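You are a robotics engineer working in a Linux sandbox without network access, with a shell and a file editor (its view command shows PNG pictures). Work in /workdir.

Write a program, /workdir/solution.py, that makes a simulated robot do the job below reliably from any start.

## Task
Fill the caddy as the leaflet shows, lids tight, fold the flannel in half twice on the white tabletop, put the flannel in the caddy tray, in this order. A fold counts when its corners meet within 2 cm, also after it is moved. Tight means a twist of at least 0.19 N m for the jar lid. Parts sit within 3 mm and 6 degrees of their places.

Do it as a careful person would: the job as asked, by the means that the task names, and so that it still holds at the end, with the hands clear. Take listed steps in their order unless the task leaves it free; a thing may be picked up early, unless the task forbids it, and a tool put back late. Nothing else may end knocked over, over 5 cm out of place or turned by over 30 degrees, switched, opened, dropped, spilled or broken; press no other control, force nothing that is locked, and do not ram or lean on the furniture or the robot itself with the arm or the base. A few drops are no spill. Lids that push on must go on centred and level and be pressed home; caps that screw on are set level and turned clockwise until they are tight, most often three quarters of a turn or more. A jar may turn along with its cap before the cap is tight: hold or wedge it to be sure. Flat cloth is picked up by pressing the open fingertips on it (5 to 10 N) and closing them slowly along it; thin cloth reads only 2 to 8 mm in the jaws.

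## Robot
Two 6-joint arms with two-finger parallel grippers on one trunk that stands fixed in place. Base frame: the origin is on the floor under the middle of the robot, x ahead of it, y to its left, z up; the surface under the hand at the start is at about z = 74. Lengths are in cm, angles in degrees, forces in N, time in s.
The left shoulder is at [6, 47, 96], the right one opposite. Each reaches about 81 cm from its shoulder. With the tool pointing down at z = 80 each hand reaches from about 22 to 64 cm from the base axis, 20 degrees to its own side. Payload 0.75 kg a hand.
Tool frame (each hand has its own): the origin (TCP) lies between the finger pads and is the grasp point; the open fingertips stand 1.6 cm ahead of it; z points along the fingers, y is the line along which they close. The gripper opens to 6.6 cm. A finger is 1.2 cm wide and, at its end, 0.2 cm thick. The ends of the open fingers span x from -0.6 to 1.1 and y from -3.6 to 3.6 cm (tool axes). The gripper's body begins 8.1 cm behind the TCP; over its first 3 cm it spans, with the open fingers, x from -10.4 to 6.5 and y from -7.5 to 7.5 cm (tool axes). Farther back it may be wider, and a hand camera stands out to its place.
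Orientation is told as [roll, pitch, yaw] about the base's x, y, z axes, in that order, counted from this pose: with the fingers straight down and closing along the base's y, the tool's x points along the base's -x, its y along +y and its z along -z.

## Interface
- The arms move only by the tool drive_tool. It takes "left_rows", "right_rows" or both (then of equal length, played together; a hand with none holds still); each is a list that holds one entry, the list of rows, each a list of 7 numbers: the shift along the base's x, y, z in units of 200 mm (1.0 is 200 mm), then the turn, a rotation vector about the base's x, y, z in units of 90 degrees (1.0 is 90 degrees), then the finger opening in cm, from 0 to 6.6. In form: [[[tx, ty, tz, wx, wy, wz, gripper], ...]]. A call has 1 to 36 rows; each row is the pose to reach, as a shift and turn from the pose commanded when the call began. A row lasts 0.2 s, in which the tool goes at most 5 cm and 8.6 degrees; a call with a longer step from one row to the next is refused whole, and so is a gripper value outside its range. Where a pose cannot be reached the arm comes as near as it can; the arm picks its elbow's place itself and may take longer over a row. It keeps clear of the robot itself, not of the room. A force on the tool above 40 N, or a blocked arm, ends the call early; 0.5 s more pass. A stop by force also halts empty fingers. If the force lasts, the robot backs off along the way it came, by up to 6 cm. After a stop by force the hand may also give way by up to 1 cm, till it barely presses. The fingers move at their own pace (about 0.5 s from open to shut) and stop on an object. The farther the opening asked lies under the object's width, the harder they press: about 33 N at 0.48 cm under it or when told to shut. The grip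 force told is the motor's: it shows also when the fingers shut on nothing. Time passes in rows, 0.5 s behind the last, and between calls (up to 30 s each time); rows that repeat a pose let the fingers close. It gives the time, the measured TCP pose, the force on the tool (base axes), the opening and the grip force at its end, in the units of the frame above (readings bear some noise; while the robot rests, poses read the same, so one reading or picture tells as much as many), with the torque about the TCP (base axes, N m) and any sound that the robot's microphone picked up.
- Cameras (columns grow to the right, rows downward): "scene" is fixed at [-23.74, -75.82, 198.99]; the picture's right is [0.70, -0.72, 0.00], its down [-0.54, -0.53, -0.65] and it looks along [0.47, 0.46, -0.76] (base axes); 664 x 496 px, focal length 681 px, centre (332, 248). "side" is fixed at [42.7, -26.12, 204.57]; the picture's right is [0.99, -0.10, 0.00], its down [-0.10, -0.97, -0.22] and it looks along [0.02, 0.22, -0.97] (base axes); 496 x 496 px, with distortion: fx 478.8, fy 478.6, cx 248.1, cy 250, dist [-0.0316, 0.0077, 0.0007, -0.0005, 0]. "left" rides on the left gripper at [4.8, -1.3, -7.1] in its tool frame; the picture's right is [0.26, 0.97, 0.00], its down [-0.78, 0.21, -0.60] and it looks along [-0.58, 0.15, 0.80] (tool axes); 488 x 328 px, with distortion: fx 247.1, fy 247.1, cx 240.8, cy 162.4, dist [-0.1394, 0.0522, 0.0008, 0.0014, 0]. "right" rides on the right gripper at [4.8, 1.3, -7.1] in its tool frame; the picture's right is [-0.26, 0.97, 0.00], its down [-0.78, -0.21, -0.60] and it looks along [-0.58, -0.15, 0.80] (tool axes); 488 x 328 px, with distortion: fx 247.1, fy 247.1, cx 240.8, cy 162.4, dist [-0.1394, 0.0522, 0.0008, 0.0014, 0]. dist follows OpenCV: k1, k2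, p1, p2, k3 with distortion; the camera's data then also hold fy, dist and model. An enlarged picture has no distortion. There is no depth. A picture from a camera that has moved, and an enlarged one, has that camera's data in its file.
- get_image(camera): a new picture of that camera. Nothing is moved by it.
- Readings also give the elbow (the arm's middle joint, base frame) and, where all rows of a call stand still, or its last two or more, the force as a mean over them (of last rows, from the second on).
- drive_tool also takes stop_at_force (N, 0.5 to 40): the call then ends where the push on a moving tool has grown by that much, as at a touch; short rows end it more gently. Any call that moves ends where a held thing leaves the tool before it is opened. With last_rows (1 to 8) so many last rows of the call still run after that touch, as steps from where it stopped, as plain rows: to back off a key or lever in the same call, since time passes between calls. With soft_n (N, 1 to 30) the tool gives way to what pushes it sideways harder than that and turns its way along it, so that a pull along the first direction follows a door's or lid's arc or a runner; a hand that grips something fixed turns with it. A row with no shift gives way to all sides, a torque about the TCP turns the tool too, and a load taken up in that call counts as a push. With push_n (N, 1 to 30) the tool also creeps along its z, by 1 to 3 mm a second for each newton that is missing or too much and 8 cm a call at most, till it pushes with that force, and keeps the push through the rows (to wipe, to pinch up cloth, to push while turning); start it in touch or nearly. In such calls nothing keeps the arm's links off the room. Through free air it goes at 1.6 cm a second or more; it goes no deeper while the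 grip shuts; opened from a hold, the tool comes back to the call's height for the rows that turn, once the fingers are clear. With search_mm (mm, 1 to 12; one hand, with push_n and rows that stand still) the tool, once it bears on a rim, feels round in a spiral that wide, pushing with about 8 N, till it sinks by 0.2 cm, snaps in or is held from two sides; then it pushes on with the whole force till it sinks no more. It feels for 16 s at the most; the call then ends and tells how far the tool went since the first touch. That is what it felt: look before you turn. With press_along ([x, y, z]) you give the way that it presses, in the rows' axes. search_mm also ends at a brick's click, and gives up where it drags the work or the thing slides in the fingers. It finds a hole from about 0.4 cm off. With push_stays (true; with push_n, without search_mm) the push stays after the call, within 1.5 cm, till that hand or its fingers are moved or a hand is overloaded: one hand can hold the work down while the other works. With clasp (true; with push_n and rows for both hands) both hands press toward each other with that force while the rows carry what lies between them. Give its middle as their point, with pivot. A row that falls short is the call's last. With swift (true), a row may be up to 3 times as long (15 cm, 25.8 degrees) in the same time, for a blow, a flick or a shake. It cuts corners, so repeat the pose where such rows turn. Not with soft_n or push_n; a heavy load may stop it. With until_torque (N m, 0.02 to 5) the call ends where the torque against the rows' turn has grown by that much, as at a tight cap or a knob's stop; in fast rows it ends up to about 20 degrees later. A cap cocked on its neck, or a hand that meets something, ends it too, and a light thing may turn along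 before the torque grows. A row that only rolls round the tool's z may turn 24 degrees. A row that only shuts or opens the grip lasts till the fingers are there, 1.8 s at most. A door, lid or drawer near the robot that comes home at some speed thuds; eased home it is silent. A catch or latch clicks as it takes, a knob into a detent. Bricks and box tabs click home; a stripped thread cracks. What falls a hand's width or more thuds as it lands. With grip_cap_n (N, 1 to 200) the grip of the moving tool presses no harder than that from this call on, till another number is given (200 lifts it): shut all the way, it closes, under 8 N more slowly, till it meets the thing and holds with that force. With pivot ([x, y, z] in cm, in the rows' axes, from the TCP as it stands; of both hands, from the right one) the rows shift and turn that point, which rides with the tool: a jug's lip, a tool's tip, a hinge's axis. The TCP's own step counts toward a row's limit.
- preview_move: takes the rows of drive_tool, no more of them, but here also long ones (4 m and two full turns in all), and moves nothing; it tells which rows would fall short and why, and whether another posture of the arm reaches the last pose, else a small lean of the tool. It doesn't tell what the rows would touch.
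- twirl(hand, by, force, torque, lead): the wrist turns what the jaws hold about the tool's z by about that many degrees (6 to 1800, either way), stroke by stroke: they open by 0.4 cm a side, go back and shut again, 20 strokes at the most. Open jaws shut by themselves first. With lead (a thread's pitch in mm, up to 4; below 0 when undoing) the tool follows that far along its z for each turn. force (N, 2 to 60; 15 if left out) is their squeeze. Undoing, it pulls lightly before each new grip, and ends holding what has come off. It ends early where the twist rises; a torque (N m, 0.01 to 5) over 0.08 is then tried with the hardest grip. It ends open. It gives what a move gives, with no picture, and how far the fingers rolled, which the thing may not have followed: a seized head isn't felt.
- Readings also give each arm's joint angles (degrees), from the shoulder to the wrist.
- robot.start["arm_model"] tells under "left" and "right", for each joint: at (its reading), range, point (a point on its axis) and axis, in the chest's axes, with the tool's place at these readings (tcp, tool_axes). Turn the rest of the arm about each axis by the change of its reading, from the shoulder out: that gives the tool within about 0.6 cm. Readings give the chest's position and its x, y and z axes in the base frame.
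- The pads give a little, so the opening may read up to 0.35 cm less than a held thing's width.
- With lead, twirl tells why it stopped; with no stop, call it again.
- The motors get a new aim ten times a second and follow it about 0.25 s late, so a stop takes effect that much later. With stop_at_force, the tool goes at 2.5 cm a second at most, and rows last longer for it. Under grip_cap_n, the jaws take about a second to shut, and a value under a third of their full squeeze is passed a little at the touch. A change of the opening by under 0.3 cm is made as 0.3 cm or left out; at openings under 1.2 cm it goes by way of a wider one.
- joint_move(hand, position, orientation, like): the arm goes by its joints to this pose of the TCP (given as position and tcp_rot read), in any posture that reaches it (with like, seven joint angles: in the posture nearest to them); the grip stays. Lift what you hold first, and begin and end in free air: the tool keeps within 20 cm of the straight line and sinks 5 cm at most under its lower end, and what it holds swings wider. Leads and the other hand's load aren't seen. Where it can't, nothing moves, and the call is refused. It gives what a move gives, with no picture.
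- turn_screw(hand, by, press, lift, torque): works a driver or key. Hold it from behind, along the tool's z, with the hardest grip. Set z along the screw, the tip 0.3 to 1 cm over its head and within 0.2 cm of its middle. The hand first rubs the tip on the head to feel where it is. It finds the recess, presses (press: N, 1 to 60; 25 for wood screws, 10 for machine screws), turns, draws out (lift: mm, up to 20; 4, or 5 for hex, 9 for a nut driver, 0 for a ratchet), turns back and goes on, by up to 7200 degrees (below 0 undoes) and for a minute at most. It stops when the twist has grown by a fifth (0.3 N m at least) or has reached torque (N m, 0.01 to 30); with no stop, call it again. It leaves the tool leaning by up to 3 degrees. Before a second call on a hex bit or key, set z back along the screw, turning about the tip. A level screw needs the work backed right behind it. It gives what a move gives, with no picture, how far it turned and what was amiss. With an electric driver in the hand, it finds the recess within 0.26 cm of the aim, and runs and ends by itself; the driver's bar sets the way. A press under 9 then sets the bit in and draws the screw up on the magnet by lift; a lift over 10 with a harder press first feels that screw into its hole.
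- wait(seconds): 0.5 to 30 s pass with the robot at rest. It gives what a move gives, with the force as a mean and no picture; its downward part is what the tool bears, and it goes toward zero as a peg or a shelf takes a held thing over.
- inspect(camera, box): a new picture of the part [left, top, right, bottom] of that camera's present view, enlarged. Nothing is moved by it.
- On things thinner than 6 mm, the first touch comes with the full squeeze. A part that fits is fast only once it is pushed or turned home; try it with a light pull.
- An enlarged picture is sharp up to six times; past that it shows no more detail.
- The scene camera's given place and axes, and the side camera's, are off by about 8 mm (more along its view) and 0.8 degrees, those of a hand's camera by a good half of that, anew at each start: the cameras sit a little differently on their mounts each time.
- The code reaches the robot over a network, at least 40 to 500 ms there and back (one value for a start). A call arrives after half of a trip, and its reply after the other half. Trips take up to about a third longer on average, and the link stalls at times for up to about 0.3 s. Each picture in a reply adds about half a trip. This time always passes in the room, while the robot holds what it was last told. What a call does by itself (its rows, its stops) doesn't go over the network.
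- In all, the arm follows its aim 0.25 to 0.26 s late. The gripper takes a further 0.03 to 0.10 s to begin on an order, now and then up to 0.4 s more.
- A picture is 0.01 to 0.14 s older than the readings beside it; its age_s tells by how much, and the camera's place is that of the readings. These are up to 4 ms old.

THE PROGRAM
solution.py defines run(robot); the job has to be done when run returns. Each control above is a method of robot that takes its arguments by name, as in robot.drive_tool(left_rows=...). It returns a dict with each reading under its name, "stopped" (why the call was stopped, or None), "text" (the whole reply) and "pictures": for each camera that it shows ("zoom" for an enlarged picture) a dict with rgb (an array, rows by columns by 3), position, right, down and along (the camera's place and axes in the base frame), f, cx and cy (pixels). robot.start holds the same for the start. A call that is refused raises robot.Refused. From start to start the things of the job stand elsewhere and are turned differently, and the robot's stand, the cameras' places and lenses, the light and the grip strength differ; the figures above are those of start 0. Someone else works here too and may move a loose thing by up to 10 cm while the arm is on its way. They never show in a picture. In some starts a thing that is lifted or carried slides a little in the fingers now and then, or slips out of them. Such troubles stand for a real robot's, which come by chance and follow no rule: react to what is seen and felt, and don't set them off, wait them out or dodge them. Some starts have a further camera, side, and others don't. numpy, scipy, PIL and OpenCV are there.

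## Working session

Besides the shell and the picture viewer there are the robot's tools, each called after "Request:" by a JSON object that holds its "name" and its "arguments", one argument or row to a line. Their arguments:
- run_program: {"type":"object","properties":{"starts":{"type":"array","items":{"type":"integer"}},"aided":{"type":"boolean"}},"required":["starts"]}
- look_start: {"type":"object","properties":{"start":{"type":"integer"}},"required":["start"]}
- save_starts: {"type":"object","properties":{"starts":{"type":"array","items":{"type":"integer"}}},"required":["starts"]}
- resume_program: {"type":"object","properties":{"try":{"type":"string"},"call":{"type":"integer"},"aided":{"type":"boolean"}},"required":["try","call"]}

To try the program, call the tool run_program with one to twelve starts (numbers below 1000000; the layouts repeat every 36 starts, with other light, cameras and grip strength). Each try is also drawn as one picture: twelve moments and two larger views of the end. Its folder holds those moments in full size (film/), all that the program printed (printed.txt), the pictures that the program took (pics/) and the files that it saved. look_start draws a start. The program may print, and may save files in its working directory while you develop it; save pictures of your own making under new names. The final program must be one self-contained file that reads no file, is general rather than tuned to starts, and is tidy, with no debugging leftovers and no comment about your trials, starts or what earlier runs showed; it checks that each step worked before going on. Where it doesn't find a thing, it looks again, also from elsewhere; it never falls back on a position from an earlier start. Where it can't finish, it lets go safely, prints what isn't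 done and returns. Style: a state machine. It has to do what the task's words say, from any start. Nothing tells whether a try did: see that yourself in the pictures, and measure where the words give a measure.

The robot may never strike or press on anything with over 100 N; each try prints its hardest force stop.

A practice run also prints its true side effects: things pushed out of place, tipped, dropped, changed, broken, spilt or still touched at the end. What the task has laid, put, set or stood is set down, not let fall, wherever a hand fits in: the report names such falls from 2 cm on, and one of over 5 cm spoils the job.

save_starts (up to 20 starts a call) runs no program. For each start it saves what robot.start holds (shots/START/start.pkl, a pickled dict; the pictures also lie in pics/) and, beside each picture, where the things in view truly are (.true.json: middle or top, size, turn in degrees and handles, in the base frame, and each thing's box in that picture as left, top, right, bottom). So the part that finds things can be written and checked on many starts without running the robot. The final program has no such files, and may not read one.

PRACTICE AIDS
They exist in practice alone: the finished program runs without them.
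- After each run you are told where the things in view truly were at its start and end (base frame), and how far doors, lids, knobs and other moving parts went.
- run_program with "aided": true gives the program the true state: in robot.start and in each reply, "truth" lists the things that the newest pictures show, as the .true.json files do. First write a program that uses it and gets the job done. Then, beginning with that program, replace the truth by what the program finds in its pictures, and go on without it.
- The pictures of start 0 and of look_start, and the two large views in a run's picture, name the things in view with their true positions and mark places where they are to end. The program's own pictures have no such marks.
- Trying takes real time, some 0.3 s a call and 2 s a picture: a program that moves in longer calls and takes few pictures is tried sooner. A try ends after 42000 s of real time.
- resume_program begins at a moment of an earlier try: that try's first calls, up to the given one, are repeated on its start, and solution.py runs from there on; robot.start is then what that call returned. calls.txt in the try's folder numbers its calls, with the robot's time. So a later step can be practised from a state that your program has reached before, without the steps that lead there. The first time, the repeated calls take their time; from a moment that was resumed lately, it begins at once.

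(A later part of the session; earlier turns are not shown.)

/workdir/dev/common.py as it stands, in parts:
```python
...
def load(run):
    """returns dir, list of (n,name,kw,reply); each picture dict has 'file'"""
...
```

```bash
cd /workdir && cat dev/cl0.py dev/cl1.py dev/cl2.py dev/cl3.py | head -330
```

```text
def edge_at(view,p,inward):
    s=np.arange(-4,4,.05); P=at_height(p,74.1)+s[:,None]*inward
    m=sample(view.material('purple'),view.project(P))>.5
    return P[np.argmax(m)]
def tip_pose(R,p):
    low=max((R@np.array([x,0,1.6]))[2]*-1 for x in (-.6,.6))
    o=np.array(p,float)-R@np.array([0,0,1.6]); o[2]=p[2]+low
    return frame(R,o)
COMPL=np.radians([0.14,0.14,0.11,0.42,0.40,0.4])
def pressed(arm,q,force):
    return q+COMPL*arm.kin.torques(q,-force*UP,carry(arm.pose_at(q),[0,0,1.6]))
def save(name,view,scale=1):
    cv2.imwrite(name+'.jpg',(np.clip(view.image,0,1.1)**.8/1.08*255).astype(np.uint8)[:,:,::-1])
def corners_true(robot,eyes):
    T=robot.truth; c=T['caddy']; M=eyes.caddy@inverse(table_pose(*c['centre'][:2],c['yaw']))
    return carry(M,T['flannel']['own_corners'])
def both(rig,goals,pace=3.5,grip=None):
    rig.follow({a:a.route(g if isinstance(g,list) else [g],pace) for a,g in goals.items()},None if grip is None else {a:grip for a in goals})
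def press_on(rig,paths,F):
    cmd={a:[pressed(a,c,F) for c in a.commands(p)] for a,p in paths.items()}
    s=rig.play(cmd)
    if s: dbg('STOP',s)
def pinch(rig,spec,w,F=7):
    both(rig,{a:[tip_pose(R,g+5*UP),tip_pose(R,g+1.5*UP)] for a,(R,g) in spec.items()},grip=w)
    both(rig,{a:tip_pose(R,g+.3*UP) for a,(R,g) in spec.items()},pace=1)
    press_on(rig,{a:a.line(tip_pose(R,g),1.0) for a,(R,g) in spec.items()},F)
    dbg('pressed',*[a.place-tip_pose(*spec[a])[:3,3] for a in spec],*[a.force for a in spec])
    s=rig.play({a:[a.q+a.lag]*9 for a in spec},{a:np.linspace(w,0,7)[1:] for a in spec}); dbg('width',s,*[a.width for a in spec])
def arc(a,b,h,n):
    t=np.linspace(0,1,n+1)[1:]; s=(1-np.cos(np.pi*t))/2
    return a+(b-a)*s[:,None]+h*(1-np.abs(2*s-1)**1.5)[:,None]*UP
def shot(robot,eyes,name,at,r=22):
    save(name+'_a',eyes.look('scene',at,r)); C=corners_true(robot,eyes); dbg(name,C.ravel(),robot.truth['flannel'].get('lies_open')); return C
def away(rig):
    both(rig,{a:[shifted(a.pose,8*UP),frame(hand_rotation(a.bearing(p)),p)] for a,p in ((rig.left,np.array([32,38,100.])),(rig.right,np.array([24,-76,102.])))})
def drag(robot,rig,eyes,x=23.9,y=1.0):
    L,Rr=rig.left,rig.right; eyes.look('scene'); C=corners_true(robot,eyes)
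    lean=math.radians(10); RS={L:hand_rotation(-math.pi/2,lean),Rr:hand_rotation(math.pi/2,lean)}
    along=unit(at_height(C[0]-C[1],0)); inward=np.cross(along,UP); W=28.8
    a={L:at_height(C[0]+3*inward-2.5*along,74.2),Rr:at_height(C[1]+3*inward+2.5*along,74.2)}
    b={L:np.array([x+3,y+W/2-2.5,74.2]),Rr:np.array([x+3,y+2.5-W/2,74.2])}
    both(rig,{k:[tip_pose(RS[k],a[k]+12*UP),tip_pose(RS[k],a[k]+1*UP)] for k in a},grip=2.0)
    press_on(rig,{k:k.line(tip_pose(RS[k],a[k]),1.0) for k in a},5)
    press_on(rig,{k:[k.joints_for(tip_pose(RS[k],p)) for p in np.linspace(a[k],b[k],14)] for k in a},5)
    both(rig,{k:tip_pose(RS[k],b[k]+3*UP) for k in a},1.5)
    eyes.look('scene'); return corners_true(robot,eyes)
def pinch2(rig,spec,w,F=7,out=.7,still=1.0):
    """spec: arm -> (R, edge point, outward)"""
    g={a:at_height(e+(out-w/2)*o,74.15) for a,(R,e,o) in spec.items()}; RS={a:spec[a][0] for a in spec}
    both(rig,{a:[tip_pose(RS[a],g[a]+6*UP),tip_pose(RS[a],g[a]+1.8*UP)] for a in spec},grip=w)
    both(rig,{a:tip_pose(RS[a],g[a]+.5*UP) for a in spec},pace=1)
    press_on(rig,{a:a.line(tip_pose(RS[a],g[a]),1.0) for a in spec},F)
    n=8; end={a:g[a]-still*w/2*spec[a][2] for a in spec}
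    cmd={a:[pressed(a,c,F) for c in a.commands([a.joints_for(tip_pose(RS[a],p)) for p in np.linspace(g[a],end[a],n+1)[1:]])] for a in spec}
    s=rig.play({a:c+c[-1:]*2 for a,c in cmd.items()},{a:np.linspace(w,0,n+1)[1:] for a in spec})
    if s: press_on(rig,{a:a.line(tip_pose(RS[a],end[a]),1.0,least=4) for a in spec},F)
    dbg('width',(s or '')[:40],*[a.width for a in spec],*[carry(a.pose,[0,0,1.6])-end[a] for a in spec])
    return end
def peek(robot,eyes,name,at,r=15):
    save(name,eyes.look('side' if 'side' in eyes.fixed else 'scene',at,r)); eyes.look('scene'); C=corners_true(robot,eyes); dbg(name,C.ravel(),robot.truth['flannel'].get('lies_open')); return C
def spread(C): return max(length(a-b) for a in C for b in C)
def pinch3(rig,spec,w,F=7,z=74.15,n=8):
    """spec: arm -> (R, centre point)"""
    g={a:at_height(spec[a][1],z) for a in spec}; RS={a:spec[a][0] for a in spec}
    both(rig,{a:[tip_pose(RS[a],g[a]+6*UP),tip_pose(RS[a],g[a]+2.2*UP)] for a in spec},grip=w)
    both(rig,{a:tip_pose(RS[a],g[a]+.7*UP) for a in spec},pace=1)
    press_on(rig,{a:a.line(tip_pose(RS[a],g[a]),1.0) for a in spec},F); z0=[a.place-tip_pose(RS[a],g[a])[:3,3] for a in spec]
    s=rig.play({a:[a.q+a.lag]*(n+3) for a in spec},{a:np.linspace(w,0,n+1)[1:] for a in spec})
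    if s: press_on(rig,{a:a.line(tip_pose(RS[a],g[a]),1.0,least=4) for a in spec},F)
    dbg('width',(s or '')[:40],*[a.width for a in spec],*z0,*[a.place-tip_pose(RS[a],g[a])[:3,3] for a in spec])
    return g
def lay_path(end,d,hang,run,h,n=22):
    """tips' path that ends at end (+h) after running along d"""
    u=np.linspace(0,1,n)[:,None]
    return end-run*d*(1-u)+UP*(h+(hang-h)*np.sqrt(np.clip(1-u**2,0,1))*.5+(hang-h)*(1-u)*.5)
def tips(rig,RS,P): rig.follow({k:[k.joints_for(tip_pose(RS[k],p)) for p in P[k]] for k in P})
X,Y=np.eye(3)[:2]
def truec(robot,eyes):
    eyes.look('scene'); T=robot.truth
    if not hasattr(eyes,'M'):
        c=[t for t in robot.start['truth'] if t['name']=='caddy'][0]; eyes.M=eyes.caddy@inverse(table_pose(*c['centre'][:2],c['yaw']))
    return carry(eyes.M,T['flannel']['own_corners'])
def fold1(robot,rig,eyes,xend=29,yend=2):
    L,Rr=rig.left,rig.right
    C=drag(robot,rig,eyes,27); lean=math.radians(14)
    along=unit(at_height(C[3]+C[0]-C[2]-C[1],0)); sd=4
    RS={L:hand_rotation(heading(-along),lean),Rr:hand_rotation(heading(along),lean)}
    e={L:(C[3]+C[0])/2-sd*along,Rr:(C[2]+C[1])/2+sd*along}; half=length(e[L]-e[Rr])/2
    both(rig,{k:[shifted(k.pose,6*UP),tip_pose(RS[k],e[k]+8*UP)] for k in e})
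    a=pinch3(rig,{k:(RS[k],e[k]) for k in e},4.2)
    both(rig,{k:tip_pose(RS[k],a[k]+16*UP) for k in e},1.5)
    RS={L:hand_rotation(-math.pi/2,lean),Rr:hand_rotation(math.pi/2,lean)}
    P={k:lay_path(np.array([xend,yend+s*half,74.15]),-X,14,15,.7) for k,s in ((L,1),(Rr,-1))}
    both(rig,{k:tip_pose(RS[k],P[k][0]+UP) for k in e},1.5); tips(rig,RS,P)
    rig.play({k:[k.q+k.lag]*4 for k in a},{k:[1,2,3,4] for k in a})
    both(rig,{k:shifted(k.pose,4*UP-X) for k in a},1.5); away(rig)
    C=truec(robot,eyes); dbg('GAP1',C[3]-C[0],C[2]-C[1]); return C
def pinch4(rig,eyes,arm,R,g,w,F,fade=None,step=.6,name=None,z=74.3):
    g=at_height(g,z)
    rig.move(arm,tip_pose(R,g+6*UP),tip_pose(R,g+2.2*UP),grip=w); rig.move(arm,tip_pose(R,g+.9*UP),pace=1)
    cs=arm.commands(arm.line(tip_pose(R,g),1.0)); rig.play({arm:[pressed(arm,c,F) for c in cs]}); c=cs[-1]
    log=[]; stages=[w,.66*w,.33*w,0] if name else [w,0]
    for k,(a,b) in enumerate(zip(stages,stages[1:])):
        ws=np.linspace(a,b,math.ceil((a-b)/step)+1)[1:]
        Fs=[F if fade is None else np.interp(x,[1.0,2.5],[fade,F]) for x in ws]
        s=rig.play({arm:[pressed(arm,c,f) for f in Fs+Fs[-1:]*(2 if b==0 else 0)]},{arm:ws})
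        if s:
            log.append('stop%.1f'%arm.width); arm.grip=arm.width
            ws=np.linspace(arm.width,b,4)[1:]; rig.play({arm:[pressed(arm,c,Fs[-1])]*5},{arm:ws})
        log.append('%.2f/%.2f'%(arm.width,(arm.place-tip_pose(R,g)[:3,3])[2]))
        if name: save(name+str(k),eyes.look(arm.side,g+UP,5))
    dbg('PINCH',*log); return g
def fold1b(robot,rig,eyes,xend=43,yend=2):
    L,Rr=rig.left,rig.right
    C=drag(robot,rig,eyes,27); lean=math.radians(14)
    along=unit(at_height(C[3]+C[0]-C[2]-C[1],0)); sd=3.3
    RS={L:hand_rotation(heading(-along),lean),Rr:hand_rotation(heading(along),lean)}
    e={L:(C[3]+C[0])/2-sd*along,Rr:(C[2]+C[1])/2+sd*along}; half=length(e[L]-e[Rr])/2
    both(rig,{k:[shifted(k.pose,6*UP),tip_pose(RS[k],e[k]+8*UP)] for k in e})
    a=pinch3(rig,{k:(RS[k],e[k]) for k in e},4.2)
    both(rig,{k:tip_pose(RS[k],a[k]+16*UP) for k in e},1.5)
    RS={L:hand_rotation(-math.pi/2,lean),Rr:hand_rotation(math.pi/2,lean)}
    P={k:lay_path(np.array([xend,yend+s*half,74.15]),X,14,15,.7) for k,s in ((L,1),(Rr,-1))}
    both(rig,{k:tip_pose(RS[k],P[k][0]+UP) for k in e},1.5); tips(rig,RS,P)
    rig.play({k:[k.q+k.lag]*4 for k in a},{k:[1,2,3,4] for k in a})
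    both(rig,{k:shifted(k.pose,4*UP+X) for k in a},1.5); away(rig)
    C=truec(robot,eyes); dbg('GAP1',(C[3]-C[0])[:2],(C[2]-C[1])[:2]); return C
def finger_pose(R,p,out,w):
    """pose with the tip of the finger on side 'out' at p"""
    s=np.sign(R[:,1]@out); return frame(R,p-R@np.array([0,s*(w/2+.1),1.6]))
def edge_grab(rig,eyes,arm,e,out,w,d,F,tilt=0,shut=0,name=None):
    yaw=wrap(heading(out)-math.pi/2); yaw=yaw if abs(yaw)<math.pi/2 else wrap(yaw+math.pi)
    R=hand_rotation(yaw,math.radians(tilt),heading(-out)); e=at_height(e,74.05)
    def P(x,h=0): return finger_pose(R,e+(x-d)*out+h*UP,out,x)
    rig.move(arm,P(w,7),P(w,2.4),grip=w); rig.move(arm,P(w,1),pace=1)
    press_on(rig,{arm:arm.line(P(w),1.0)},F); log=[]
    for k,(a,b) in enumerate(((w,w/2),(w/2,shut))):
        ws=np.linspace(a,b,math.ceil((a-b)/.5)+1)[1:]
        cs=[pressed(arm,c,F) for c in arm.commands([arm.joints_for(P(x)) for x in ws])]
        s=rig.play({arm:cs+cs[-1:]*2*k},{arm:ws})
        if s: log.append('stop'); rig.play({arm:cs[-1:]*4},{arm:b})
        log.append('%.2f'%arm.width)
        if name: save(name+str(k),eyes.look(arm.side,carry(arm.pose,[0,0,1]),5))
    return log
def scoop(rig,eyes,arm,e,out,lean=42,deep=2.5,F=4,name=None):
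    yaw=wrap(heading(out)-math.pi/2); yaw=yaw if abs(yaw)<math.pi/2 else wrap(yaw+math.pi)
    B=rig.other(arm); hold=at_height(e-9*out,74.2); RB=hand_rotation(B.bearing(hold),math.radians(20))
    rig.move(B,tip_pose(RB,hold+8*UP),tip_pose(RB,hold+1.5*UP),grip=1.5); press_on(rig,{B:B.line(tip_pose(RB,hold),1.0)},6)
    R=hand_rotation(yaw,math.radians(lean),heading(-out)); e=at_height(e,74.0); w=3.5
    def P(s,h=0,x=w): return finger_pose(R,e+s*out+h*UP,out,x)
    rig.move(arm,P(2,7),P(2,2),grip=w); rig.move(arm,P(2,.7),pace=1); press_on(rig,{arm:arm.line(P(2),1.0)},F)
    press_on(rig,{arm:arm.line(P(-deep),.5)},F)
    if name: save(name+'0',eyes.look(arm.side,carry(arm.pose,[0,0,1]),5))
    ws=np.linspace(w,0,8)[1:]; cs=[pressed(arm,c,F/2) for c in arm.commands([arm.joints_for(P(-deep,0,x)) for x in ws])]
    s=rig.play({arm:cs+cs[-1:]*2},{arm:ws})
    if s: rig.play({arm:cs[-1:]*4},{arm:0})
    if name: save(name+'1',eyes.look(arm.side,carry(arm.pose,[0,0,1]),5))
    rig.move(B,shifted(B.pose,5*UP),shifted(B.pose,12*UP+20*out*-1))
    return ['%.2f'%arm.width]
def tip(arm): return carry(arm.pose,[0,0,1.6])
def fold2(robot,rig,eyes,C,side=4.5,w=4.8,tilt=4,rel='a',k=0.0,h=1.1):
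    L=rig.left; out=unit(at_height(C[0]+C[3]-C[1]-C[2],0)); fw=np.cross(out,UP)
    c=C[[0,3]]; e=c.mean(0)+side*fw; e=e+out*(max(c@out)-e@out)
    log=edge_grab(rig,eyes,L,e,out,w,w-.7,9,tilt); a=tip(L); R=L.pose[:3,:3]
    D=truec(robot,eyes); hem=29.7-(a-D[[1,2]].mean(0))@out
    def target(D): return at_height(D[[1,2]].mean(0)+side*fw+(hem+k)*out,74+h)
    b=target(D); span=length((b-a)[:2]); P=arc(a,b+2.5*UP+1.5*out,.42*span,20)
    R=hand_rotation(heading(fw),math.radians(8),heading(-out))
    tips(rig,{L:R},{L:P[:7]}); E=truec(robot,eyes); lifted=E[[0,3],2]-74
    tips(rig,{L:R},{L:P[7:]}); E=truec(robot,eyes); b=target(E); save('s0',eyes.look('scene',b+5*out,12))
    if rel=='c': R=hand_rotation(heading(fw),math.radians(15),heading(out))
    rig.move(L,tip_pose(R,b),pace=1.2)
    rig.set_grip(L,4.0,4)
    if rel=='b': rig.move(L,tip_pose(R,b-(hem+3)*out+.1*UP),pace=1.2)
    rig.move(L,shifted(L.pose,4*UP-1*out),pace=1.5); away(rig)
    F=truec(robot,eyes); save('s1',eyes.look('scene',b+4*out+2*fw,12))
    dbg('FOLD2',*log,'hem',hem,'lift',lifted,'slid',(E-D)[1,:2],(F-E)[1,:2],'gap',(F[[2,0,3]]-F[1])[:,:2].ravel(),'z',F[:,2]-74,'SPREAD',spread(F))
    return F,out,fw
def carry_in(robot,rig,eyes,C,out,fw,side=4,w=5.6,tilt=8,F=9):
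    A=rig.right; e=C.mean(0)+side*fw; e=e+out*(min(C@out)-e@out)
    log=edge_grab(rig,eyes,A,e,-out,w,w-.7,F,tilt,name='c'); a=tip(A); p0=A.pose
    mid=C.mean(0)+7.4*(out+fw); D=truec(robot,eyes)
    rig.move(A,shifted(p0,6*UP+1*out),shifted(p0,20*UP+6*out),pace=1.5); D=truec(robot,eyes); hang=D[:,2]-tip(A)[2]; save('c2',eyes.look('scene',tip(A)-7*UP,13))
    T=robot.truth['caddy']; cad=eyes.M@table_pose(*T['centre'][:2],T['yaw']); tray=carry(cad,[0,4.6,.95]); d=cad[:3,1]
    rot=rot_z(wrap(heading(d)-heading(-out))); off=rot@at_height(e+3.2*out-mid,0); end=tray+off+1.3*UP
    R=rot@hand_rotation(heading(fw)); P=lay_path(end,unit(off),12,14,0)
    rig.move(A,frame(R,at_height(P[0],A.place[2])),pace=2.5); rig.move(A,tip_pose(R,P[0]),pace=1.5); tips(rig,{A:R},{A:P}); save('c3',eyes.look('scene',tray,14))
    rig.set_grip(A,3.0,4); rig.move(A,shifted(A.pose,5*UP),pace=1.5); away(rig); rig.move(A,frame(hand_rotation(1.2),(30,10,100)))
    eyes.look('scene'); save('c4',eyes.look('scene',tray,14)); G=np.array(robot.truth['flannel']['own_corners']); T=robot.truth['caddy']; cad=table_pose(*T['centre'][:2],T['yaw'])
    dbg('CARRY',*log,'hang',hang,'corner',carry(inverse(cad),G.mean(0))-[0,4.6,0],'mid',carry(inverse(cad),robot.truth['flannel']['centre'])-[0,4.6,0],'SPREAD',spread(G))
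def square(robot,eyes):
    C=truec(robot,eyes); T=robot.truth['flannel']; O=carry(eyes.M,T['corners']); m=at_height(O.mean(0),74)
    c=O[length(O-C.mean(0)).argmin()]; u=unit(at_height(m-c,0))
    return C,O,m,rot_z(math.pi/4)@u,rot_z(-math.pi/4)@u
def report(C,out,fw): return np.round(np.stack([(C-C[1])@fw,(C-C[1])@out,C[:,2]-74])[:,[2,0,3]],1).tolist()
def carry_test(robot,rig,eyes,kind,name,w=5.2,tilt=8):
    A=rig.left; C,O,m,out,fw=square(robot,eyes)
    d,side={'b':(out,-2.0*fw),'B':(out,2.0*fw),'c':(fw,-2*out),'e':(unit(out+fw),0*out)}[kind]
    e=m+side; e=e+d*(max(O@d)-e@d)
    log=edge_grab(rig,eyes,A,e,d,w,w-.7,9,tilt,name=name+'g'); a=tip(A); p0=A.pose; H=20 if kind=='e' else 15
    rig.move(A,shifted(p0,6*UP-1*d),shifted(p0,H*UP-6*d),pace=1.5); save(name+'h',eyes.look('scene',tip(A)-7*UP,13))
    off=at_height(a-m,0); end=np.array([37,9,75.2])+off; R=p0[:3,:3]
    P=lay_path(end,unit(off),H-3,H-1,0)
    rig.move(A,tip_pose(R,P[0]+2*UP),pace=1.5); tips(rig,{A:R},{A:P})
    rig.set_grip(A,3.5,4); rig.move(A,shifted(A.pose,5*UP),pace=1.5); away(rig)
    G,O,m,out,fw=square(robot,eyes); save(name+'z',eyes.look('scene',m,13))
    dbg('CARRY',kind,*log,report(G,out,fw),'SPREAD',spread(G))
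def sweep(rig,fn,n):
    """fn(u)->{arm:pose}"""
    P=[fn(u) for u in (1-np.cos(np.linspace(0,np.pi,n+1)[1:]))/2]; rig.follow({a:[a.joints_for(p[a]) for p in P] for a in P[0]})
def tip_at(R,p): return frame(R,p-R@np.array([0,0,1.6]))
def fold1c(robot,rig,eyes,xm=39.5,yend=10.5):
    L,Rr=rig.left,rig.right
    C=drag(robot,rig,eyes,27); lean=math.radians(14)
    along=unit(at_height(C[3]+C[0]-C[2]-C[1],0)); sd=3.3
    RS={L:hand_rotation(heading(-along),lean),Rr:hand_rotation(heading(along),lean)}
    e={L:(C[3]+C[0])/2-sd*along,Rr:(C[2]+C[1])/2+sd*along}; half=length(e[L]-e[Rr])/2
    both(rig,{k:[shifted(k.pose,6*UP),tip_pose(RS[k],e[k]+8*UP)] for k in e})
    a=pinch3(rig,{k:(RS[k],e[k]) for k in e},4.2)
    both(rig,{k:tip_pose(RS[k],a[k]+17*UP) for k in e},1.5); m0=(a[L]+a[Rr])/2+17*UP; h0=heading(along)
    P=lay_path(np.array([xm,yend,74.15]),Y,14,15,.7); m1=P[0]+2*UP
    def poses(m,h,u):
        ax=toward(h); tl=(1-u)*lean*-ax+u*math.radians(24)*toward(-.9); tr=(1-u)*lean*ax+u*math.radians(14)*toward(1.2)
        return {L:tip_at(hand_rotation(h-math.pi,length(tl),heading(tl)),m+half*ax),Rr:tip_at(hand_rotation(h,length(tr),heading(tr)),m-half*ax)}
    sweep(rig,lambda u:poses(m0+(m1-m0)*u,h0*(1-u),u),22)
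    Q=[poses(p,0,1) for p in P]; rig.follow({k:[k.joints_for(q[k]) for q in Q] for k in a})
    rig.play({k:[k.q+k.lag]*4 for k in a},{k:[1,2,3,4] for k in a})
    both(rig,{k:shifted(k.pose,4*UP+Y) for k in a},1.5); away(rig)
    C=truec(robot,eyes); dbg('GAP1',(C[3]-C[0])[:2],(C[2]-C[1])[:2]); return C
def scoop2(rig,eyes,arm,e,out,lean=35,deep=2.5,F=6,hold=7.5,pace=.5,name=None,push=False):
    yaw=wrap(heading(out)-math.pi/2); yaw=yaw if abs(yaw)<math.pi/2 else wrap(yaw+math.pi)
    B=rig.other(arm); hp=at_height(e-hold*out,74.1); RB=hand_rotation(yaw,math.radians(30),heading(out))
    R=hand_rotation(yaw,math.radians(lean),heading(-out)); e=at_height(e,74.0); w=3.0; s0=.6 if push else 1.5
    def P(s,h=0,x=w): return finger_pose(R,e+s*out+h*UP,out,x)
    rig.follow({B:B.route([tip_at(RB,hp+8*UP),tip_at(RB,hp+1.5*UP)],3.5),arm:arm.route([P(s0,7),P(s0,1.5)],3.5)},{B:.3,arm:w})
    rig.play({B:[pressed(B,c,6) for c in B.commands(B.line(tip_at(RB,hp),.8))],arm:[pressed(arm,c,F) for c in arm.commands(arm.line(P(s0),.8))]})
    if push: press_on(rig,{B:B.line(tip_at(RB,hp+(deep+s0)*out),pace)},6); end=s0
    else: press_on(rig,{arm:arm.line(P(-deep),pace)},F); end=-deep
    log=[(arm.place-P(end)[:3,3]).round(2).tolist()]
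    if name: save(name+'0',eyes.look(arm.side,carry(arm.pose,[0,0,1]),5))
    ws=np.linspace(w,0,8)[1:]; cs=[pressed(arm,c,2) for c in arm.commands([arm.joints_for(P(end,0,x)) for x in ws])]
    s=rig.play({arm:cs+cs[-1:]*2},{arm:ws})
    if s: rig.play({arm:cs[-1:]*4},{arm:0})
    if name: save(name+'1',eyes.look(arm.side,carry(arm.pose,[0,0,1]),5))
    rig.move(B,shifted(B.pose,5*UP-3*out),shifted(B.pose,14*UP-16*out))
    return log+['%.2f'%arm.width]
def hang_fold(rig,e,RS,w,F,end,d,z=74.15,h=.7,RS2=None,look=None):
    L,Rr=rig.left,rig.right; half=length(e[L]-e[Rr])/2
    both(rig,{k:[tip_pose(RS[k],e[k]+10*UP)] for k in e})
    a=pinch3(rig,{k:(RS[k],e[k]) for k in e},w,F,z)
    if look: look('a')
    both(rig,{k:tip_pose(RS[k],a[k]+16*UP) for k in e},1.5); RS=RS2 or RS
    if look: look('b')
    P={k:lay_path(at_height(end+s*half*Y,z),d,14,15,h) for k,s in ((L,1),(Rr,-1))}
    both(rig,{k:tip_pose(RS[k],P[k][0]+UP) for k in e},1.5); tips(rig,RS,P)
    rig.play({k:[k.q+k.lag]*4 for k in a},{k:[1,2,3,4] for k in a})
    both(rig,{k:shifted(k.pose,4*UP+d) for k in a},1.5)
def rotate_strip(rig,m0,h0,m1,h1,half=9):
    L,Rr=rig.left,rig.right
    def poses(u,up=0):
        m=at_height(m0+(m1-m0)*u,74.1+up); h=h0+(h1-h0)*u; ax=toward(h); r={}
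        for k,s in ((L,1),(Rr,-1)):
            p=m+s*half*ax; t=math.radians(16)*unit(toward(k.bearing(p))-.6*s*ax)
            r[k]=tip_at(hand_rotation(h,length(t),heading(t)),p)
        return r
    both(rig,{k:[poses(0,10)[k],poses(0,1.5)[k]] for k in rig.arms},grip=.6)
    press_on(rig,{k:k.line(poses(0)[k],.8) for k in rig.arms},4)
    press_on(rig,{k:[k.joints_for(poses(u)[k]) for u in np.linspace(0,1,20)] for k in rig.arms},4)
    both(rig,{k:[poses(1,3)[k],poses(1,10)[k]] for k in rig.arms},2)
def carry2(robot,rig,eyes,kind,w=5.2,tilt=8,back=0,F=7):
    A=rig.right; C=truec(robot,eyes); O=carry(eyes.M,robot.truth['flannel']['corners']); m=at_height(O.mean(0),74); u=unit(at_height(O[length(O-C.mean(0)).argmin()]-m,0))
    d=u if kind=='diag' else rot_z(math.pi/4)@u
    e=C.mean(0)-(0 if kind=='diag' else 2.0)*(rot_z(-math.pi/4)@u); e=e+d*(max(C@d)-e@d)
    log=edge_grab(rig,eyes,A,e,d,w,w-.7,F,tilt,name='c'); a=tip(A); p0=A.pose
    rig.move(A,shifted(p0,6*UP-u),shifted(p0,22*UP-7*u),pace=1.5); D=truec(robot,eyes); hang=D[:,2]-tip(A)[2]; save('c2',eyes.look('scene',tip(A)-7*UP,13))
    T=robot.truth['caddy']; cad=eyes.M@table_pose(*T['centre'][:2],T['yaw']); tray=carry(cad,[0,4.6,.95]); v=unit(cad[:3,1]-cad[:3,0])
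    rot=rot_z(wrap(heading(v)-heading(u))); off=rot@at_height(a-m,0); end=tray+off+1.0*UP
    R=rot@p0[:3,:3]; P=lay_path(end,v,13,18,0); R2=turn(np.cross(-rot@d,UP)*math.radians(back))@R
    rig.move(A,frame(R,at_height(P[0],A.place[2])),pace=2.5); rig.move(A,tip_pose(R2,P[0]),pace=1.5); tips(rig,{A:R2},{A:P}); save('c3',eyes.look('scene',tray,14))
    rig.set_grip(A,3.0,4); rig.move(A,shifted(A.pose,5*UP+v),pace=1.5); rig.move(A,shifted(A.pose,10*UP),frame(hand_rotation(1.2),(30,10,100)))
    G=truec(robot,eyes); save('c4',eyes.look('scene',tray,14)); T=robot.truth['caddy']; cad=eyes.M@table_pose(*T['centre'][:2],T['yaw'])
    dbg('CARRY',*log,'hang',hang,'corners',(carry(inverse(cad),G)-[0,4.6,.95]).round(1).tolist(),'SPREAD',spread(G))
def rotate_strip(rig,m0,h0,m1,h1,half=9,off=0):
    L,Rr=rig.left,rig.right
    def poses(u,up=0):
        m=at_height(m0+(m1-m0)*u,74.1+up); h=h0+(h1-h0)*u; ax=toward(h); r={}
        for k,s in ((L,1),(Rr,-1)):
            p=m+(off+s*(half+.35*u))*ax
            r[k]=tip_pose(hand_rotation(h-(math.pi/2 if s>0 else 0),math.radians(18)),p)
        return r
    both(rig,{k:[poses(0,10)[k],poses(0,1.5)[k]] for k in rig.arms},grip=1.5)
    press_on(rig,{k:k.line(poses(0)[k],.8) for k in rig.arms},4)
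    press_on(rig,{k:[k.joints_for(poses(u)[k]) for u in np.linspace(0,1,20)] for k in rig.arms},4)
    both(rig,{k:[poses(1,3)[k],shifted(poses(1,8)[k],(k is L)*np.array([-3,6,0]))] for k in rig.arms},2)
def two_folds(robot,rig,eyes,sr=2.0,w=4.2,F=7,off1=0,off2=0,pics=False):
    L,Rr=rig.left,rig.right
    C=drag(robot,rig,eyes,27); lean=math.radians(14); along=unit(at_height(C[3]+C[0]-C[2]-C[1],0))
    both(rig,{k:shifted(k.pose,6*UP) for k in rig.arms})
    hang_fold(rig,{L:(C[3]+C[0])/2-3.3*along+off1*X,Rr:(C[2]+C[1])/2+3.3*along+off1*X},{L:hand_rotation(heading(-along),lean),Rr:hand_rotation(heading(along),lean)},4.2,7,np.array([32,3,0]),-X,RS2={L:hand_rotation(-math.pi/2,lean),Rr:hand_rotation(math.pi/2,lean)})
    both(rig,{k:shifted(k.pose,6*UP) for k in rig.arms})
    C=truec(robot,eyes); dbg('GAP1',(C[3]-C[0])[:2],(C[2]-C[1])[:2]); along=unit(at_height(C[3]+C[0]-C[2]-C[1],0))
    rotate_strip(rig,C.mean(0)-7*np.cross(along,UP),heading(along),np.array([40,5,74]),0); away(rig)
    C=truec(robot,eyes); dbg('GAP1r',(C[3]-C[0])[:2],(C[2]-C[1])[:2]); save('s0',eyes.look('scene',np.array([40,3,74]),18))
    fw=unit(at_height(C[3]+C[0]-C[2]-C[1],0)); lf=np.cross(UP,fw); lean=math.radians(22)
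    def look(t):
        D=truec(robot,eyes); dbg('MID',t,(D-C)@fw if t=='a' else D[:,2]-74)
        if pics: save('s'+t,eyes.look('scene',np.array([40,3,80]),16))
    m=C.mean(0)+off2*fw
    hang_fold(rig,{L:m+11.5*lf,Rr:m+sr*lf},{L:hand_rotation(heading(lf),lean,heading(-lf)),Rr:hand_rotation(heading(-lf),lean,heading(lf))},w,F,np.array([43,3,0]),X,74.25,.9,look=look)
    away(rig); C=truec(robot,eyes); save('s1',eyes.look('scene',np.array([37,4,74]),12)); dbg('FOLD2',report(C,Y,X),'SPREAD',spread(C))
def carry3(robot,rig,eyes,kind,pos=0,w=4.4,tilt=6,F=7,gap=.7):
    A=rig.right; C=truec(robot,eyes); O=carry(eyes.M,robot.truth['flannel']['corners']); m=at_height(O.mean(0),74); u=unit(at_height(O[length(O-C.mean(0)).argmin()]-m,0))
    o1,o2=rot_z(math.pi/4)@u,rot_z(-math.pi/4)@u
    d,s={'spine':(-o2,o1),'o1':(o1,o2),'o2':(o2,o1),'s1':(-o1,o2)}[kind]
    e=m+pos*s; e=e+d*(max(O@d)-e@d)
    log=edge_grab(rig,eyes,A,e,d,w,w-gap,F,tilt,name='c'); a=tip(A); p0=A.pose; R=p0[:3,:3]; off=at_height(a-m,0); v=unit(off); H=length(off)+10
    P=lay_path(a,v,length(off),H,0)[::-1]; P[:,2]=np.maximum(P[:,2],a[2]); rig.follow({A:[A.joints_for(tip_at(R,p)) for p in P]})
    D=truec(robot,eyes); hang=D-tip(A); save('c2',eyes.look('scene',tip(A)-7*UP,13))
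    T=robot.truth['caddy']; cad=eyes.M@table_pose(*T['centre'][:2],T['yaw']); tray=carry(cad,[0,4.6,.95])
    rot=rot_z(min((wrap(heading(t)-heading(d)) for t in (cad[:3,0],-cad[:3,0],cad[:3,1])),key=abs)); off=rot@off; end=tray+off+1.0*UP; v=unit(off)
    R=rot@R; P=lay_path(end,v,length(off)+7.5,H-1,0)
    rig.move(A,shifted(A.pose,3*UP),frame(R,at_height(P[0],A.place[2]+3)),pace=2.5); rig.move(A,tip_at(R,P[0]),pace=1.5); rig.follow({A:[A.joints_for(tip_at(R,p)) for p in P]}); save('c3',eyes.look('scene',tray,14))
    rig.set_grip(A,3.5,4); rig.move(A,shifted(A.pose,5*UP+v),pace=1.5); rig.move(A,shifted(A.pose,10*UP),frame(hand_rotation(1.2),(30,10,100)))
    G=truec(robot,eyes); save('c4',eyes.look('scene',tray,14)); T=robot.truth['caddy']; cad=eyes.M@table_pose(*T['centre'][:2],T['yaw'])
    dbg('CARRY',kind,pos,*log,'hangspread',spread(D),'corners',(carry(inverse(cad),G)-[0,4.6,.95]).round(1).tolist(),'SPREAD',spread(G))
def fold_a(robot,rig,eyes,xend=42,yend=6.5,off=-.15):
    L,Rr=rig.left,rig.right
    C=drag(robot,rig,eyes,27); lean=math.radians(14); along=unit(at_height(C[3]+C[0]-C[2]-C[1],0))
    both(rig,{k:shifted(k.pose,6*UP) for k in rig.arms})
    hang_fold(rig,{L:(C[3]+C[0])/2-3.3*along+off*X,Rr:(C[2]+C[1])/2+3.3*along+off*X},{L:hand_rotation(heading(-along),lean),Rr:hand_rotation(heading(along),lean)},4.2,7,np.array([xend,yend,0]),X,RS2={L:hand_rotation(-math.pi/2,lean),Rr:hand_rotation(math.pi/2,lean)})
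```

```bash
cd /workdir && head -70 runs/051_start3/debug.txt | cut -c1-200 | grep -E "^(a|b|C|K|A|regrip|enter) " ; grep -E "^(A|K|TRUE) " runs/051_start3/debug.txt | tail -12 | cut -c1-200
```

```text
enter jar 0.03 0.05 [ 0.12 -0.06  1.42] [2.  0.6 3.9]
enter lid 0.01 0.1 [-0.03 -0.04  0.4 ] [ 1.6  1.6 10. ]
a  26.15 tau 0.07 [ 0.7 -1.1 16.7] [-0.03 -0.04  0.35] 96.0 19.0 [41.8, -29.3]
a  27.8 tau 0.13 [ 1.5  0.5 13.7] [-0.04 -0.07  0.35] 118.0 -4.0 [41.8, -29.3]
a  27.8 tau 0.1 [ 1.   0.7 17. ] [-0.06 -0.08  0.32] 141.0 -27.0 [41.8, -29.3]
regrip 5.48 [ 0.1  -0.04 -0.08]
b  29.55 tau -0.04 [ 3.6  1.5 13.5] [ 0.1  -0.06  0.26] 155.0 -51.0 [41.8, -29.3]
b  30.35 tau -0.02 [-1.7 -2.3 15.4] [ 0.08 -0.07  0.21] 178.0 -75.0 [41.8, -29.3]
b  31.4 tau 0.09 [-3.3 -3.1 14.9] [ 0.05 -0.11  0.21] 202.0 -99.0 [41.8, -29.3]
b  30.4 tau -0.01 [-6.3 -3.  19. ] [-0.02 -0.15  0.16] 226.0 -124.0 [41.8, -29.3]
b  30.15 tau 0.09 [-6.5 -3.9 17.5] [-0.09 -0.16  0.14] 251.0 -149.0 [41.8, -29.3]
b  28.8 tau -0.04 [-5.2 -2.1 19.7] [-0.15 -0.11  0.1 ] 275.0 -173.0 [41.8, -29.3]
b  27.65 tau -0.04 [-6.  -2.1 19.3] [-0.2  -0.06  0.05] 299.0 163.0 [41.8, -29.3]
b  27.1 tau 0.04 [-5.9 -2.7 18.1] [-0.19  0.02  0.03] 323.0 139.0 [41.8, -29.3]
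b  28.55 tau 0.09 [-2.2  0.2 14.1] [-0.21  0.09  0.03] 345.0 116.0 [41.8, -29.3]
b  28.3 tau 0.08 [-3.  -0.3 17.5] [-0.14  0.13  0.  ] 9.0 92.0 [41.8, -29.3]
b  28.15 tau 0.05 [-1.4  1.2 17.3] [-0.08  0.18  0.01] 31.0 70.0 [41.8, -29.3]
b  30.1 tau -0.02 [ 0.2  1.3 13.1] [ 0.01  0.15 -0.02] 53.0 47.0 [41.8, -29.3]
regrip 5.45 [-0.01 -0.   -0.02]
C  31.9 tau -0.07 [-1.1 -0.1 18.4] [ 0.02 -0.01  0.04] 73.0 22.0 [41.8, -29.3]
C  32.25 tau 0.12 [-1.5 -0.2 21.3] [ 0.02 -0.04 -0.  ] 96.0 -1.0 [41.8, -29.3]
C  33.1 tau 0.14 [-3.9 -1.1 20.3] [ 0.   -0.   -0.03] 118.0 -24.0 [41.8, -29.3]
C  33.3 tau 0.15 [-1.3  0.4 21.6] [-0.02 -0.01 -0.06] 141.0 -47.0 [41.8, -29.3]
C  32.2 tau -0.01 [-1.4  0.9 24.2] [-0.01 -0.05 -0.1 ] 163.0 -70.0 [41.8, -29.3]
C  32.0 tau 0.11 [-4.3 -1.6 22.4] [-0.04 -0.03 -0.12] 186.0 -93.0 [41.8, -29.3]
C  31.05 tau -0.02 [-1.1 -0.3 23.9] [-0.06 -0.02 -0.16] 210.0 -117.0 [41.8, -29.3]
C  31.85 tau 0.05 [-2.1 -2.2 20.4] [-0.1   0.03 -0.19] 232.0 -140.0 [41.8, -29.3]
C  31.4 tau 0.08 [-5.  -1.5 22.9] [-0.14  0.07 -0.2 ] 239.0 -163.0 [41.8, -29.3]
C  31.3 tau 0.23 [-3.2 -1.2 22.2] [-0.14  0.09 -0.2 ] 239.0 175.0 [41.8, -29.3]
C  32.45 tau 0.07 [-1.1  0.7 19.7] [-0.14  0.08 -0.21] 239.0 151.0 [41.8, -29.3]
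C  33.8 tau 0.18 [-3.2  0.3 19.3] [-0.11  0.09 -0.2 ] 239.0 128.0 [41.8, -29.3]
A  41.5 tau 0.08 [-2.1 -1.6 21. ] [ 0.   -0.05  0.29] 241.0 105.0 [41.8, -29.3]
A  47.15 tau 0.22 [-1.7  1.1 33.7] [-0.27  0.08  0.24] 245.0 -72.0 [41.8, -29.3]
A  47.7 tau 0.26 [-1.4  0.  30.9] [-0.29  0.17  0.24] 245.0 -94.0 [41.8, -29.3]
K  36.0 tau 0.14 [-7.1 -5.2 17.6] [ 0.02  0.05 -0.01] 244.0 -105.0 [41.8, -29.3]
K  36.95 tau 0.2 [-6.5 -5.3 20.1] [ 0.05 -0.   -0.04] 245.0 -128.0 [41.8, -29.3]
K  36.1 tau 0.21 [-8.  -4.4 23.7] [ 0.04 -0.06 -0.07] 245.0 -151.0 [41.8, -29.3]
K  34.65 tau 0.22 [-11.7  -7.2  24.9] [-0.01 -0.06 -0.07] 245.0 -174.0 [41.8, -29.3]
K  36.05 tau 0.3 [-13.3  -6.4  19.2] [-0.09 -0.01 -0.06] 245.0 163.0 [41.8, -29.3]
K  35.6 tau 0.25 [-10.1  -6.1  22.9] [-0.09 -0.02 -0.08] 245.0 140.0 [41.8, -29.3]
K  34.6 tau 0.26 [-10.9  -6.5  24. ] [-0.09 -0.01 -0.09] 245.0 117.0 [41.8, -29.3]
K  34.2 tau 0.27 [-14.5  -7.1  22.8] [-0.1   0.02 -0.1 ] 245.0 95.0 [41.8, -29.3]
TRUE jar lid [-6.44 -9.9   6.  ] [32.0, -35.9, 80.0] 0 [79.3, 80.8]
TRUE jar lid [-6.44 -9.9   6.  ] [32.0, -35.9, 80.0] 0 [79.3, 80.8]
```

```bash
cd /workdir && ls runs/051_start3 | grep -v -E "\.jpg|\.pk$" | head -20; cat runs/051_start3/printed.txt | head; python3 - <<'E'
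import pickle
f=open('runs/051_start3/log.pkl','rb'); last=None
T={}
while True:
    try: n,name,kw,d=pickle.load(f)
    except EOFError: break
    for t in d.get('truth') or []: T[t['name']]=t
for k,v in T.items(): print(k,{a:b for a,b in v.items() if a not in ('name','box')})
E
```

```text
calls.txt
debug.txt
film
film.png
log.pkl
pics
printed.txt
solution.py
caddy {'centre': [41.8, -29.3, 75.5], 'size': [20.4, 29.6, 3.0], 'yaw': -23.0, 'tilt': 0, 'foot_top_z': [74.0, 77.0]}
soaking jar {'centre': [32.0, -35.9, 77.6], 'size': [5.2, 5.2, 5.6], 'yaw': -21.0, 'tilt': 0, 'foot_top_z': [74.8, 80.4]}
ring sieve {'centre': [60.0, 41.0, 76.3], 'size': [3.7, 3.9, 4.7], 'yaw': 7.0, 'tilt': 0, 'foot_top_z': [74.0, 78.7]}
silver wash bottle {'centre': [27.0, 12.1, 78.5], 'size': [3.2, 3.2, 9.0], 'yaw': 128.0, 'tilt': 0, 'foot_top_z': [74.0, 83.0]}
eye loupe {'centre': [34.7, 34.4, 76.2], 'size': [4.1, 4.1, 4.4], 'yaw': -81.0, 'tilt': 0, 'foot_top_z': [74.0, 78.4]}
ring brush {'centre': [29.8, 41.8, 78.5], 'size': [1.6, 1.6, 9.1], 'yaw': -53.0, 'tilt': 0, 'foot_top_z': [74.0, 83.1]}
jar lid {'centre': [32.0, -35.9, 80.0], 'size': [5.6, 5.7, 1.5], 'yaw': 94.0, 'tilt': 0, 'foot_top_z': [79.3, 80.8]}
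bottle cap {'centre': [40.8, 40.8, 75.0], 'size': [2.2, 2.2, 1.9], 'yaw': 143.0, 'tilt': 0, 'foot_top_z': [74.0, 75.9]}
flannel {'centre': [50.0, 5.5, 74.2], 'corners': [[65.3, -8.5, 74.1], [64.4, 20.2, 74.1], [34.7, 19.3, 74.1], [35.7, -9.2, 74.3]], 'top_z': 75.8, 'own_corners': [[34.7, 19.3, 74.1], [35.7, -9.2, 74.3], [65.3, -8.5, 74.1], [64.4, 20.2, 74.1]], 'lies_open': 0.97}
white tabletop {'top': [56.2, 7.5, 74.0], 'size': [113.0, 66.0], 'yaw': -90.0}
caddy tray {'top': [43.6, -25.0, 74.8], 'size': [18.4, 18.4], 'yaw': -23.0}
leaflet {'centre': [78.0, -13.1, 87.3], 'size': [42.0, 19.3, 26.5], 'yaw': -89.0, 'tilt': 0, 'foot_top_z': [74.0, 100.5]}
supply carton {'centre': [80.5, 47.0, 79.0], 'size': [18.0, 12.0, 10.0], 'yaw': -87.0, 'tilt': 0, 'foot_top_z': [74.0, 84.0]}
```

```bash
cd /workdir && python3 - <<'E'
import glob,re,collections,numpy as np
H=collections.defaultdict(list); S=collections.defaultdict(list)
for f in sorted(glob.glob('runs/04[89]_*/debug.txt')+glob.glob('runs/05*/debug.txt')):
    for l in open(f):
        w=l.replace('[',' ').replace(']',' ').split()
        if w and w[0]=='hold': H[w[1]].append([float(x) for x in w[2:]])
        if w and w[0]=='seated': S[w[1]].append([float(x) for x in w[2:]])
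np.set_printoptions(precision=2,suppress=True,linewidth=200)
for k,v in H.items():
    v=np.array(v); print(k,len(v),'w',v[:,0].min(),v[:,0].max(),'absmax',np.abs(v[:,1:6]).max(0),'sup',np.percentile(v[:,-2],[0,10,50]),'cnt',np.percentile(v[:,-1],[0,50]))
for k,v in S.items():
    v=np.array(v); print(k,len(v)); print(v[:,[0,1,2,3,4,-2,-1]])
E
grep -h -E "^(cap|TRUE bottle cap|down)" runs/050_start0/debug.txt runs/048*/debug.txt | cut -c1-150
```

```text
jar 65 w 4.55 5.09 absmax [0.19 0.16 0.58 0.45 3.39] sup [0.35 0.44 0.62] cnt [51. 89.]
sieve 60 w 1.2 1.25 absmax [0.16 0.11 0.4  0.51 1.11] sup [0.82 0.89 0.96] cnt [34. 42.]
lid 61 w 5.47 5.58 absmax [0.21 0.12 0.13 0.2  1.  ] sup [0.84 0.9  0.94] cnt [51. 60.]
bottle 17 w 2.95 2.96 absmax [0.14 0.08 0.23 0.59 1.19] sup [0.11 0.39 0.66] cnt [ 7. 52.]
cap 21 w 2.06 2.13 absmax [0.1  0.08 0.14 0.09 0.29] sup [0.57 0.74 1.  ] cnt [12. 22.]
loupe 20 w 3.8 3.93 absmax [0.22 0.11 0.25 0.23 0.88] sup [0.35 0.5  0.61] cnt [20. 29.]
brush 22 w 1.45 1.46 absmax [0.06 0.06 0.28 0.23 0.98] sup [0.45 0.63 0.97] cnt [13. 26.]
jar 12
[[ -0.01   0.08   0.05  -0.17   0.53   0.88 164.  ]
 [ -0.03  -0.09   0.07  -0.29   0.75   0.87 158.  ]
 [  0.02   0.03   0.01  -0.41   0.21   0.94 163.  ]
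 [  0.07   0.01   0.03  -0.53   0.47   0.89 158.  ]
 [  0.04   0.04   0.05  -0.17  -0.     0.79 145.  ]
 [ -0.06   0.02   0.06   0.07   0.57   0.83 152.  ]
 [ -0.18  -0.08   0.09  -0.46   1.2    0.92 140.  ]
 [  0.04  -0.03   0.05  -0.61   0.76   0.96 155.  ]
 [ -0.03  -0.02   0.03  -0.51   0.77   0.9  133.  ]
 [ -0.01  -0.09   0.07  -1.21   1.15   0.91 134.  ]
 [ -0.08   0.05   0.02  -0.43   0.71   0.92 135.  ]
 [  0.01  -0.08   0.07  -1.26   1.03   0.9  131.  ]]
sieve 10
[[-0.02 -0.01  0.01  0.    0.    0.    0.  ]
 [ 0.11 -0.16 -0.28  0.45 -0.41  0.36 22.  ]
 [-0.05  0.01 -0.05 -0.24 -0.75  0.03  2.  ]
 [ 0.05  0.1   0.14  0.27 -0.55  0.39 24.  ]
 [-0.16 -0.06 -0.02  0.61 -0.73  0.06  4.  ]
 [ 0.04 -0.01  0.2   0.46 -0.49  0.46 29.  ]
 [ 0.   -0.07  0.06  0.1   0.19  1.   11.  ]
 [ 0.09  0.07  0.09 -0.3   0.42  1.    9.  ]
 [-0.07  0.06  0.04 -0.29  0.36  1.    8.  ]
 [-0.1  -0.06 -0.09  0.31 -0.42  1.    6.  ]]
loupe 2
[[ 0.22  0.13  0.12  1.51 -2.29  0.72 43.  ]
 [-0.03  0.11 -0.01 -0.45  0.51  0.61 30.  ]]
brush 2
[[-0.01 -0.03 -0.24 -0.71  0.58  0.67 58.  ]
 [ 0.04 -0.02 -0.32 -0.01  0.15  0.51 32.  ]]
lid 3
[[-0.01  0.09  0.04  0.16  0.04  0.96 70.  ]
 [ 0.07  0.08  0.02 -0.24 -0.24  0.99 71.  ]
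 [ 0.02 -0.03  0.06 -0.2   0.03  0.95 69.  ]]
bottle 1
[[ 0.07  0.05  0.15  0.52 -0.83  0.9  72.  ]]
cap 1
[[-0.01 -0.04  0.08  0.42 -0.23  1.   48.  ]]
down 0.05 [-0.04 -0.06  0.05] [-2.8 -1.6 17. ]
down 0.45 [-0.03 -0.08  0.45] [0.5 0.1 4.8]
down -0.12 [ 0.02  0.07 -0.12] [-1.4 -0.4 13.8]
down -0.05 [ 0.17  0.01 -0.05] [-2.3 -1.3 16.5]
cap 6.0 [ 0.06  0.02 -0.03] [ 0.1  0.  15.7]
cap 14.0 [ 0.04  0.03 -0.03] [-0.2  0.1 11.8]
cap 22.0 [ 0.05  0.   -0.03] [ 5.8  2.8 11.1]
cap 30.0 [ 0.02 -0.   -0.05] [ 2.6  0.4 21.6]
cap 6.0 [-0.04 -0.03 -0.03] [2.2 1.4 0.9]
TRUE bottle cap [  0.78 -11.96   9.4 ] [33.6, -34.2, 83.4] 0 [82.4, 84.3]
down -0.08 [ 0.03  0.1  -0.08] [-4.3 -1.  12.5]
down -0.07 [ 0.08 -0.02 -0.07] [ 0.1 -0.3 15.2]
TRUE bottle cap [  0.78 -11.96   9.4 ] [33.6, -34.2, 83.4] 0 [82.4, 84.3]
down 0.11 [ 0.04 -0.02  0.11] [ 1.4  0.1 15.1]
down 0.18 [ 0.1  -0.01  0.17] [ 0.1  0.2 10.4]
down -0.01 [ 0.02 -0.02 -0.01] [-9.1 -4.1  9.3]
down -0.14 [ 0.21  0.09 -0.14] [4.  1.8 8.1]
cap 12 [ 0.06  0.06 -0.04] [ 5.4  2.8 -0.9]
cap 20 [ 0.03  0.06 -0.04] [-2.1 -0.6  4.9]
cap 28 [ 0.03 -0.01 -0.12] [ 3.7  1.5 13.5]
TRUE bottle cap [  0.77 -11.98   9.5 ] {'yaw': 47.0, 'tilt': 0, 'foot_top_z': [82.5, 84.4]}
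down 0.07 [ 0.11 -0.14  0.07] [-2.8 -3.5 11.6]
down 0.18 [0.62 0.01 0.18] [-5.5 -5.3 15.1]
TRUE bottle cap [  0.77 -11.98   9.5 ] {'yaw': 47.0, 'tilt': 0, 'foot_top_z': [82.5, 84.4]}
down 0.13 [ 0.15 -0.02  0.13] [ 3.  -1.1 13.2]
down 0.28 [ 0.18 -0.03  0.28] [-0.1  0.3  2.1]
down -0.15 [ 0.04  0.01 -0.15] [-9.8 -3.4  5.5]
down 0.22 [0.08 0.01 0.22] [-2.6 -1.2 12.4]
cap 12 [0.07 0.01 0.23] [-6.3 -2.2 11.8]
cap 20 [0.02 0.02 0.2 ] [ 3.3  0.2 15.1]
cap 28 [0.1  0.04 0.17] [-2.  -2.  21.7]
TRUE bottle cap [  0.85 -11.99   9.5 ] {'yaw': -88.0, 'tilt': 0, 'foot_top_z': [82.5, 84.4]}
down 0.07 [0.06 0.02 0.07] [ 9.8  3.5 12.3]
down 1.83 [ 1.34 -0.49  1.84] [-6.  -1.3 18.8]
TRUE bottle cap [  0.85 -11.99   9.5 ] {'yaw': -111.0, 'tilt': 0, 'foot_top_z': [82.5, 84.4]}
```

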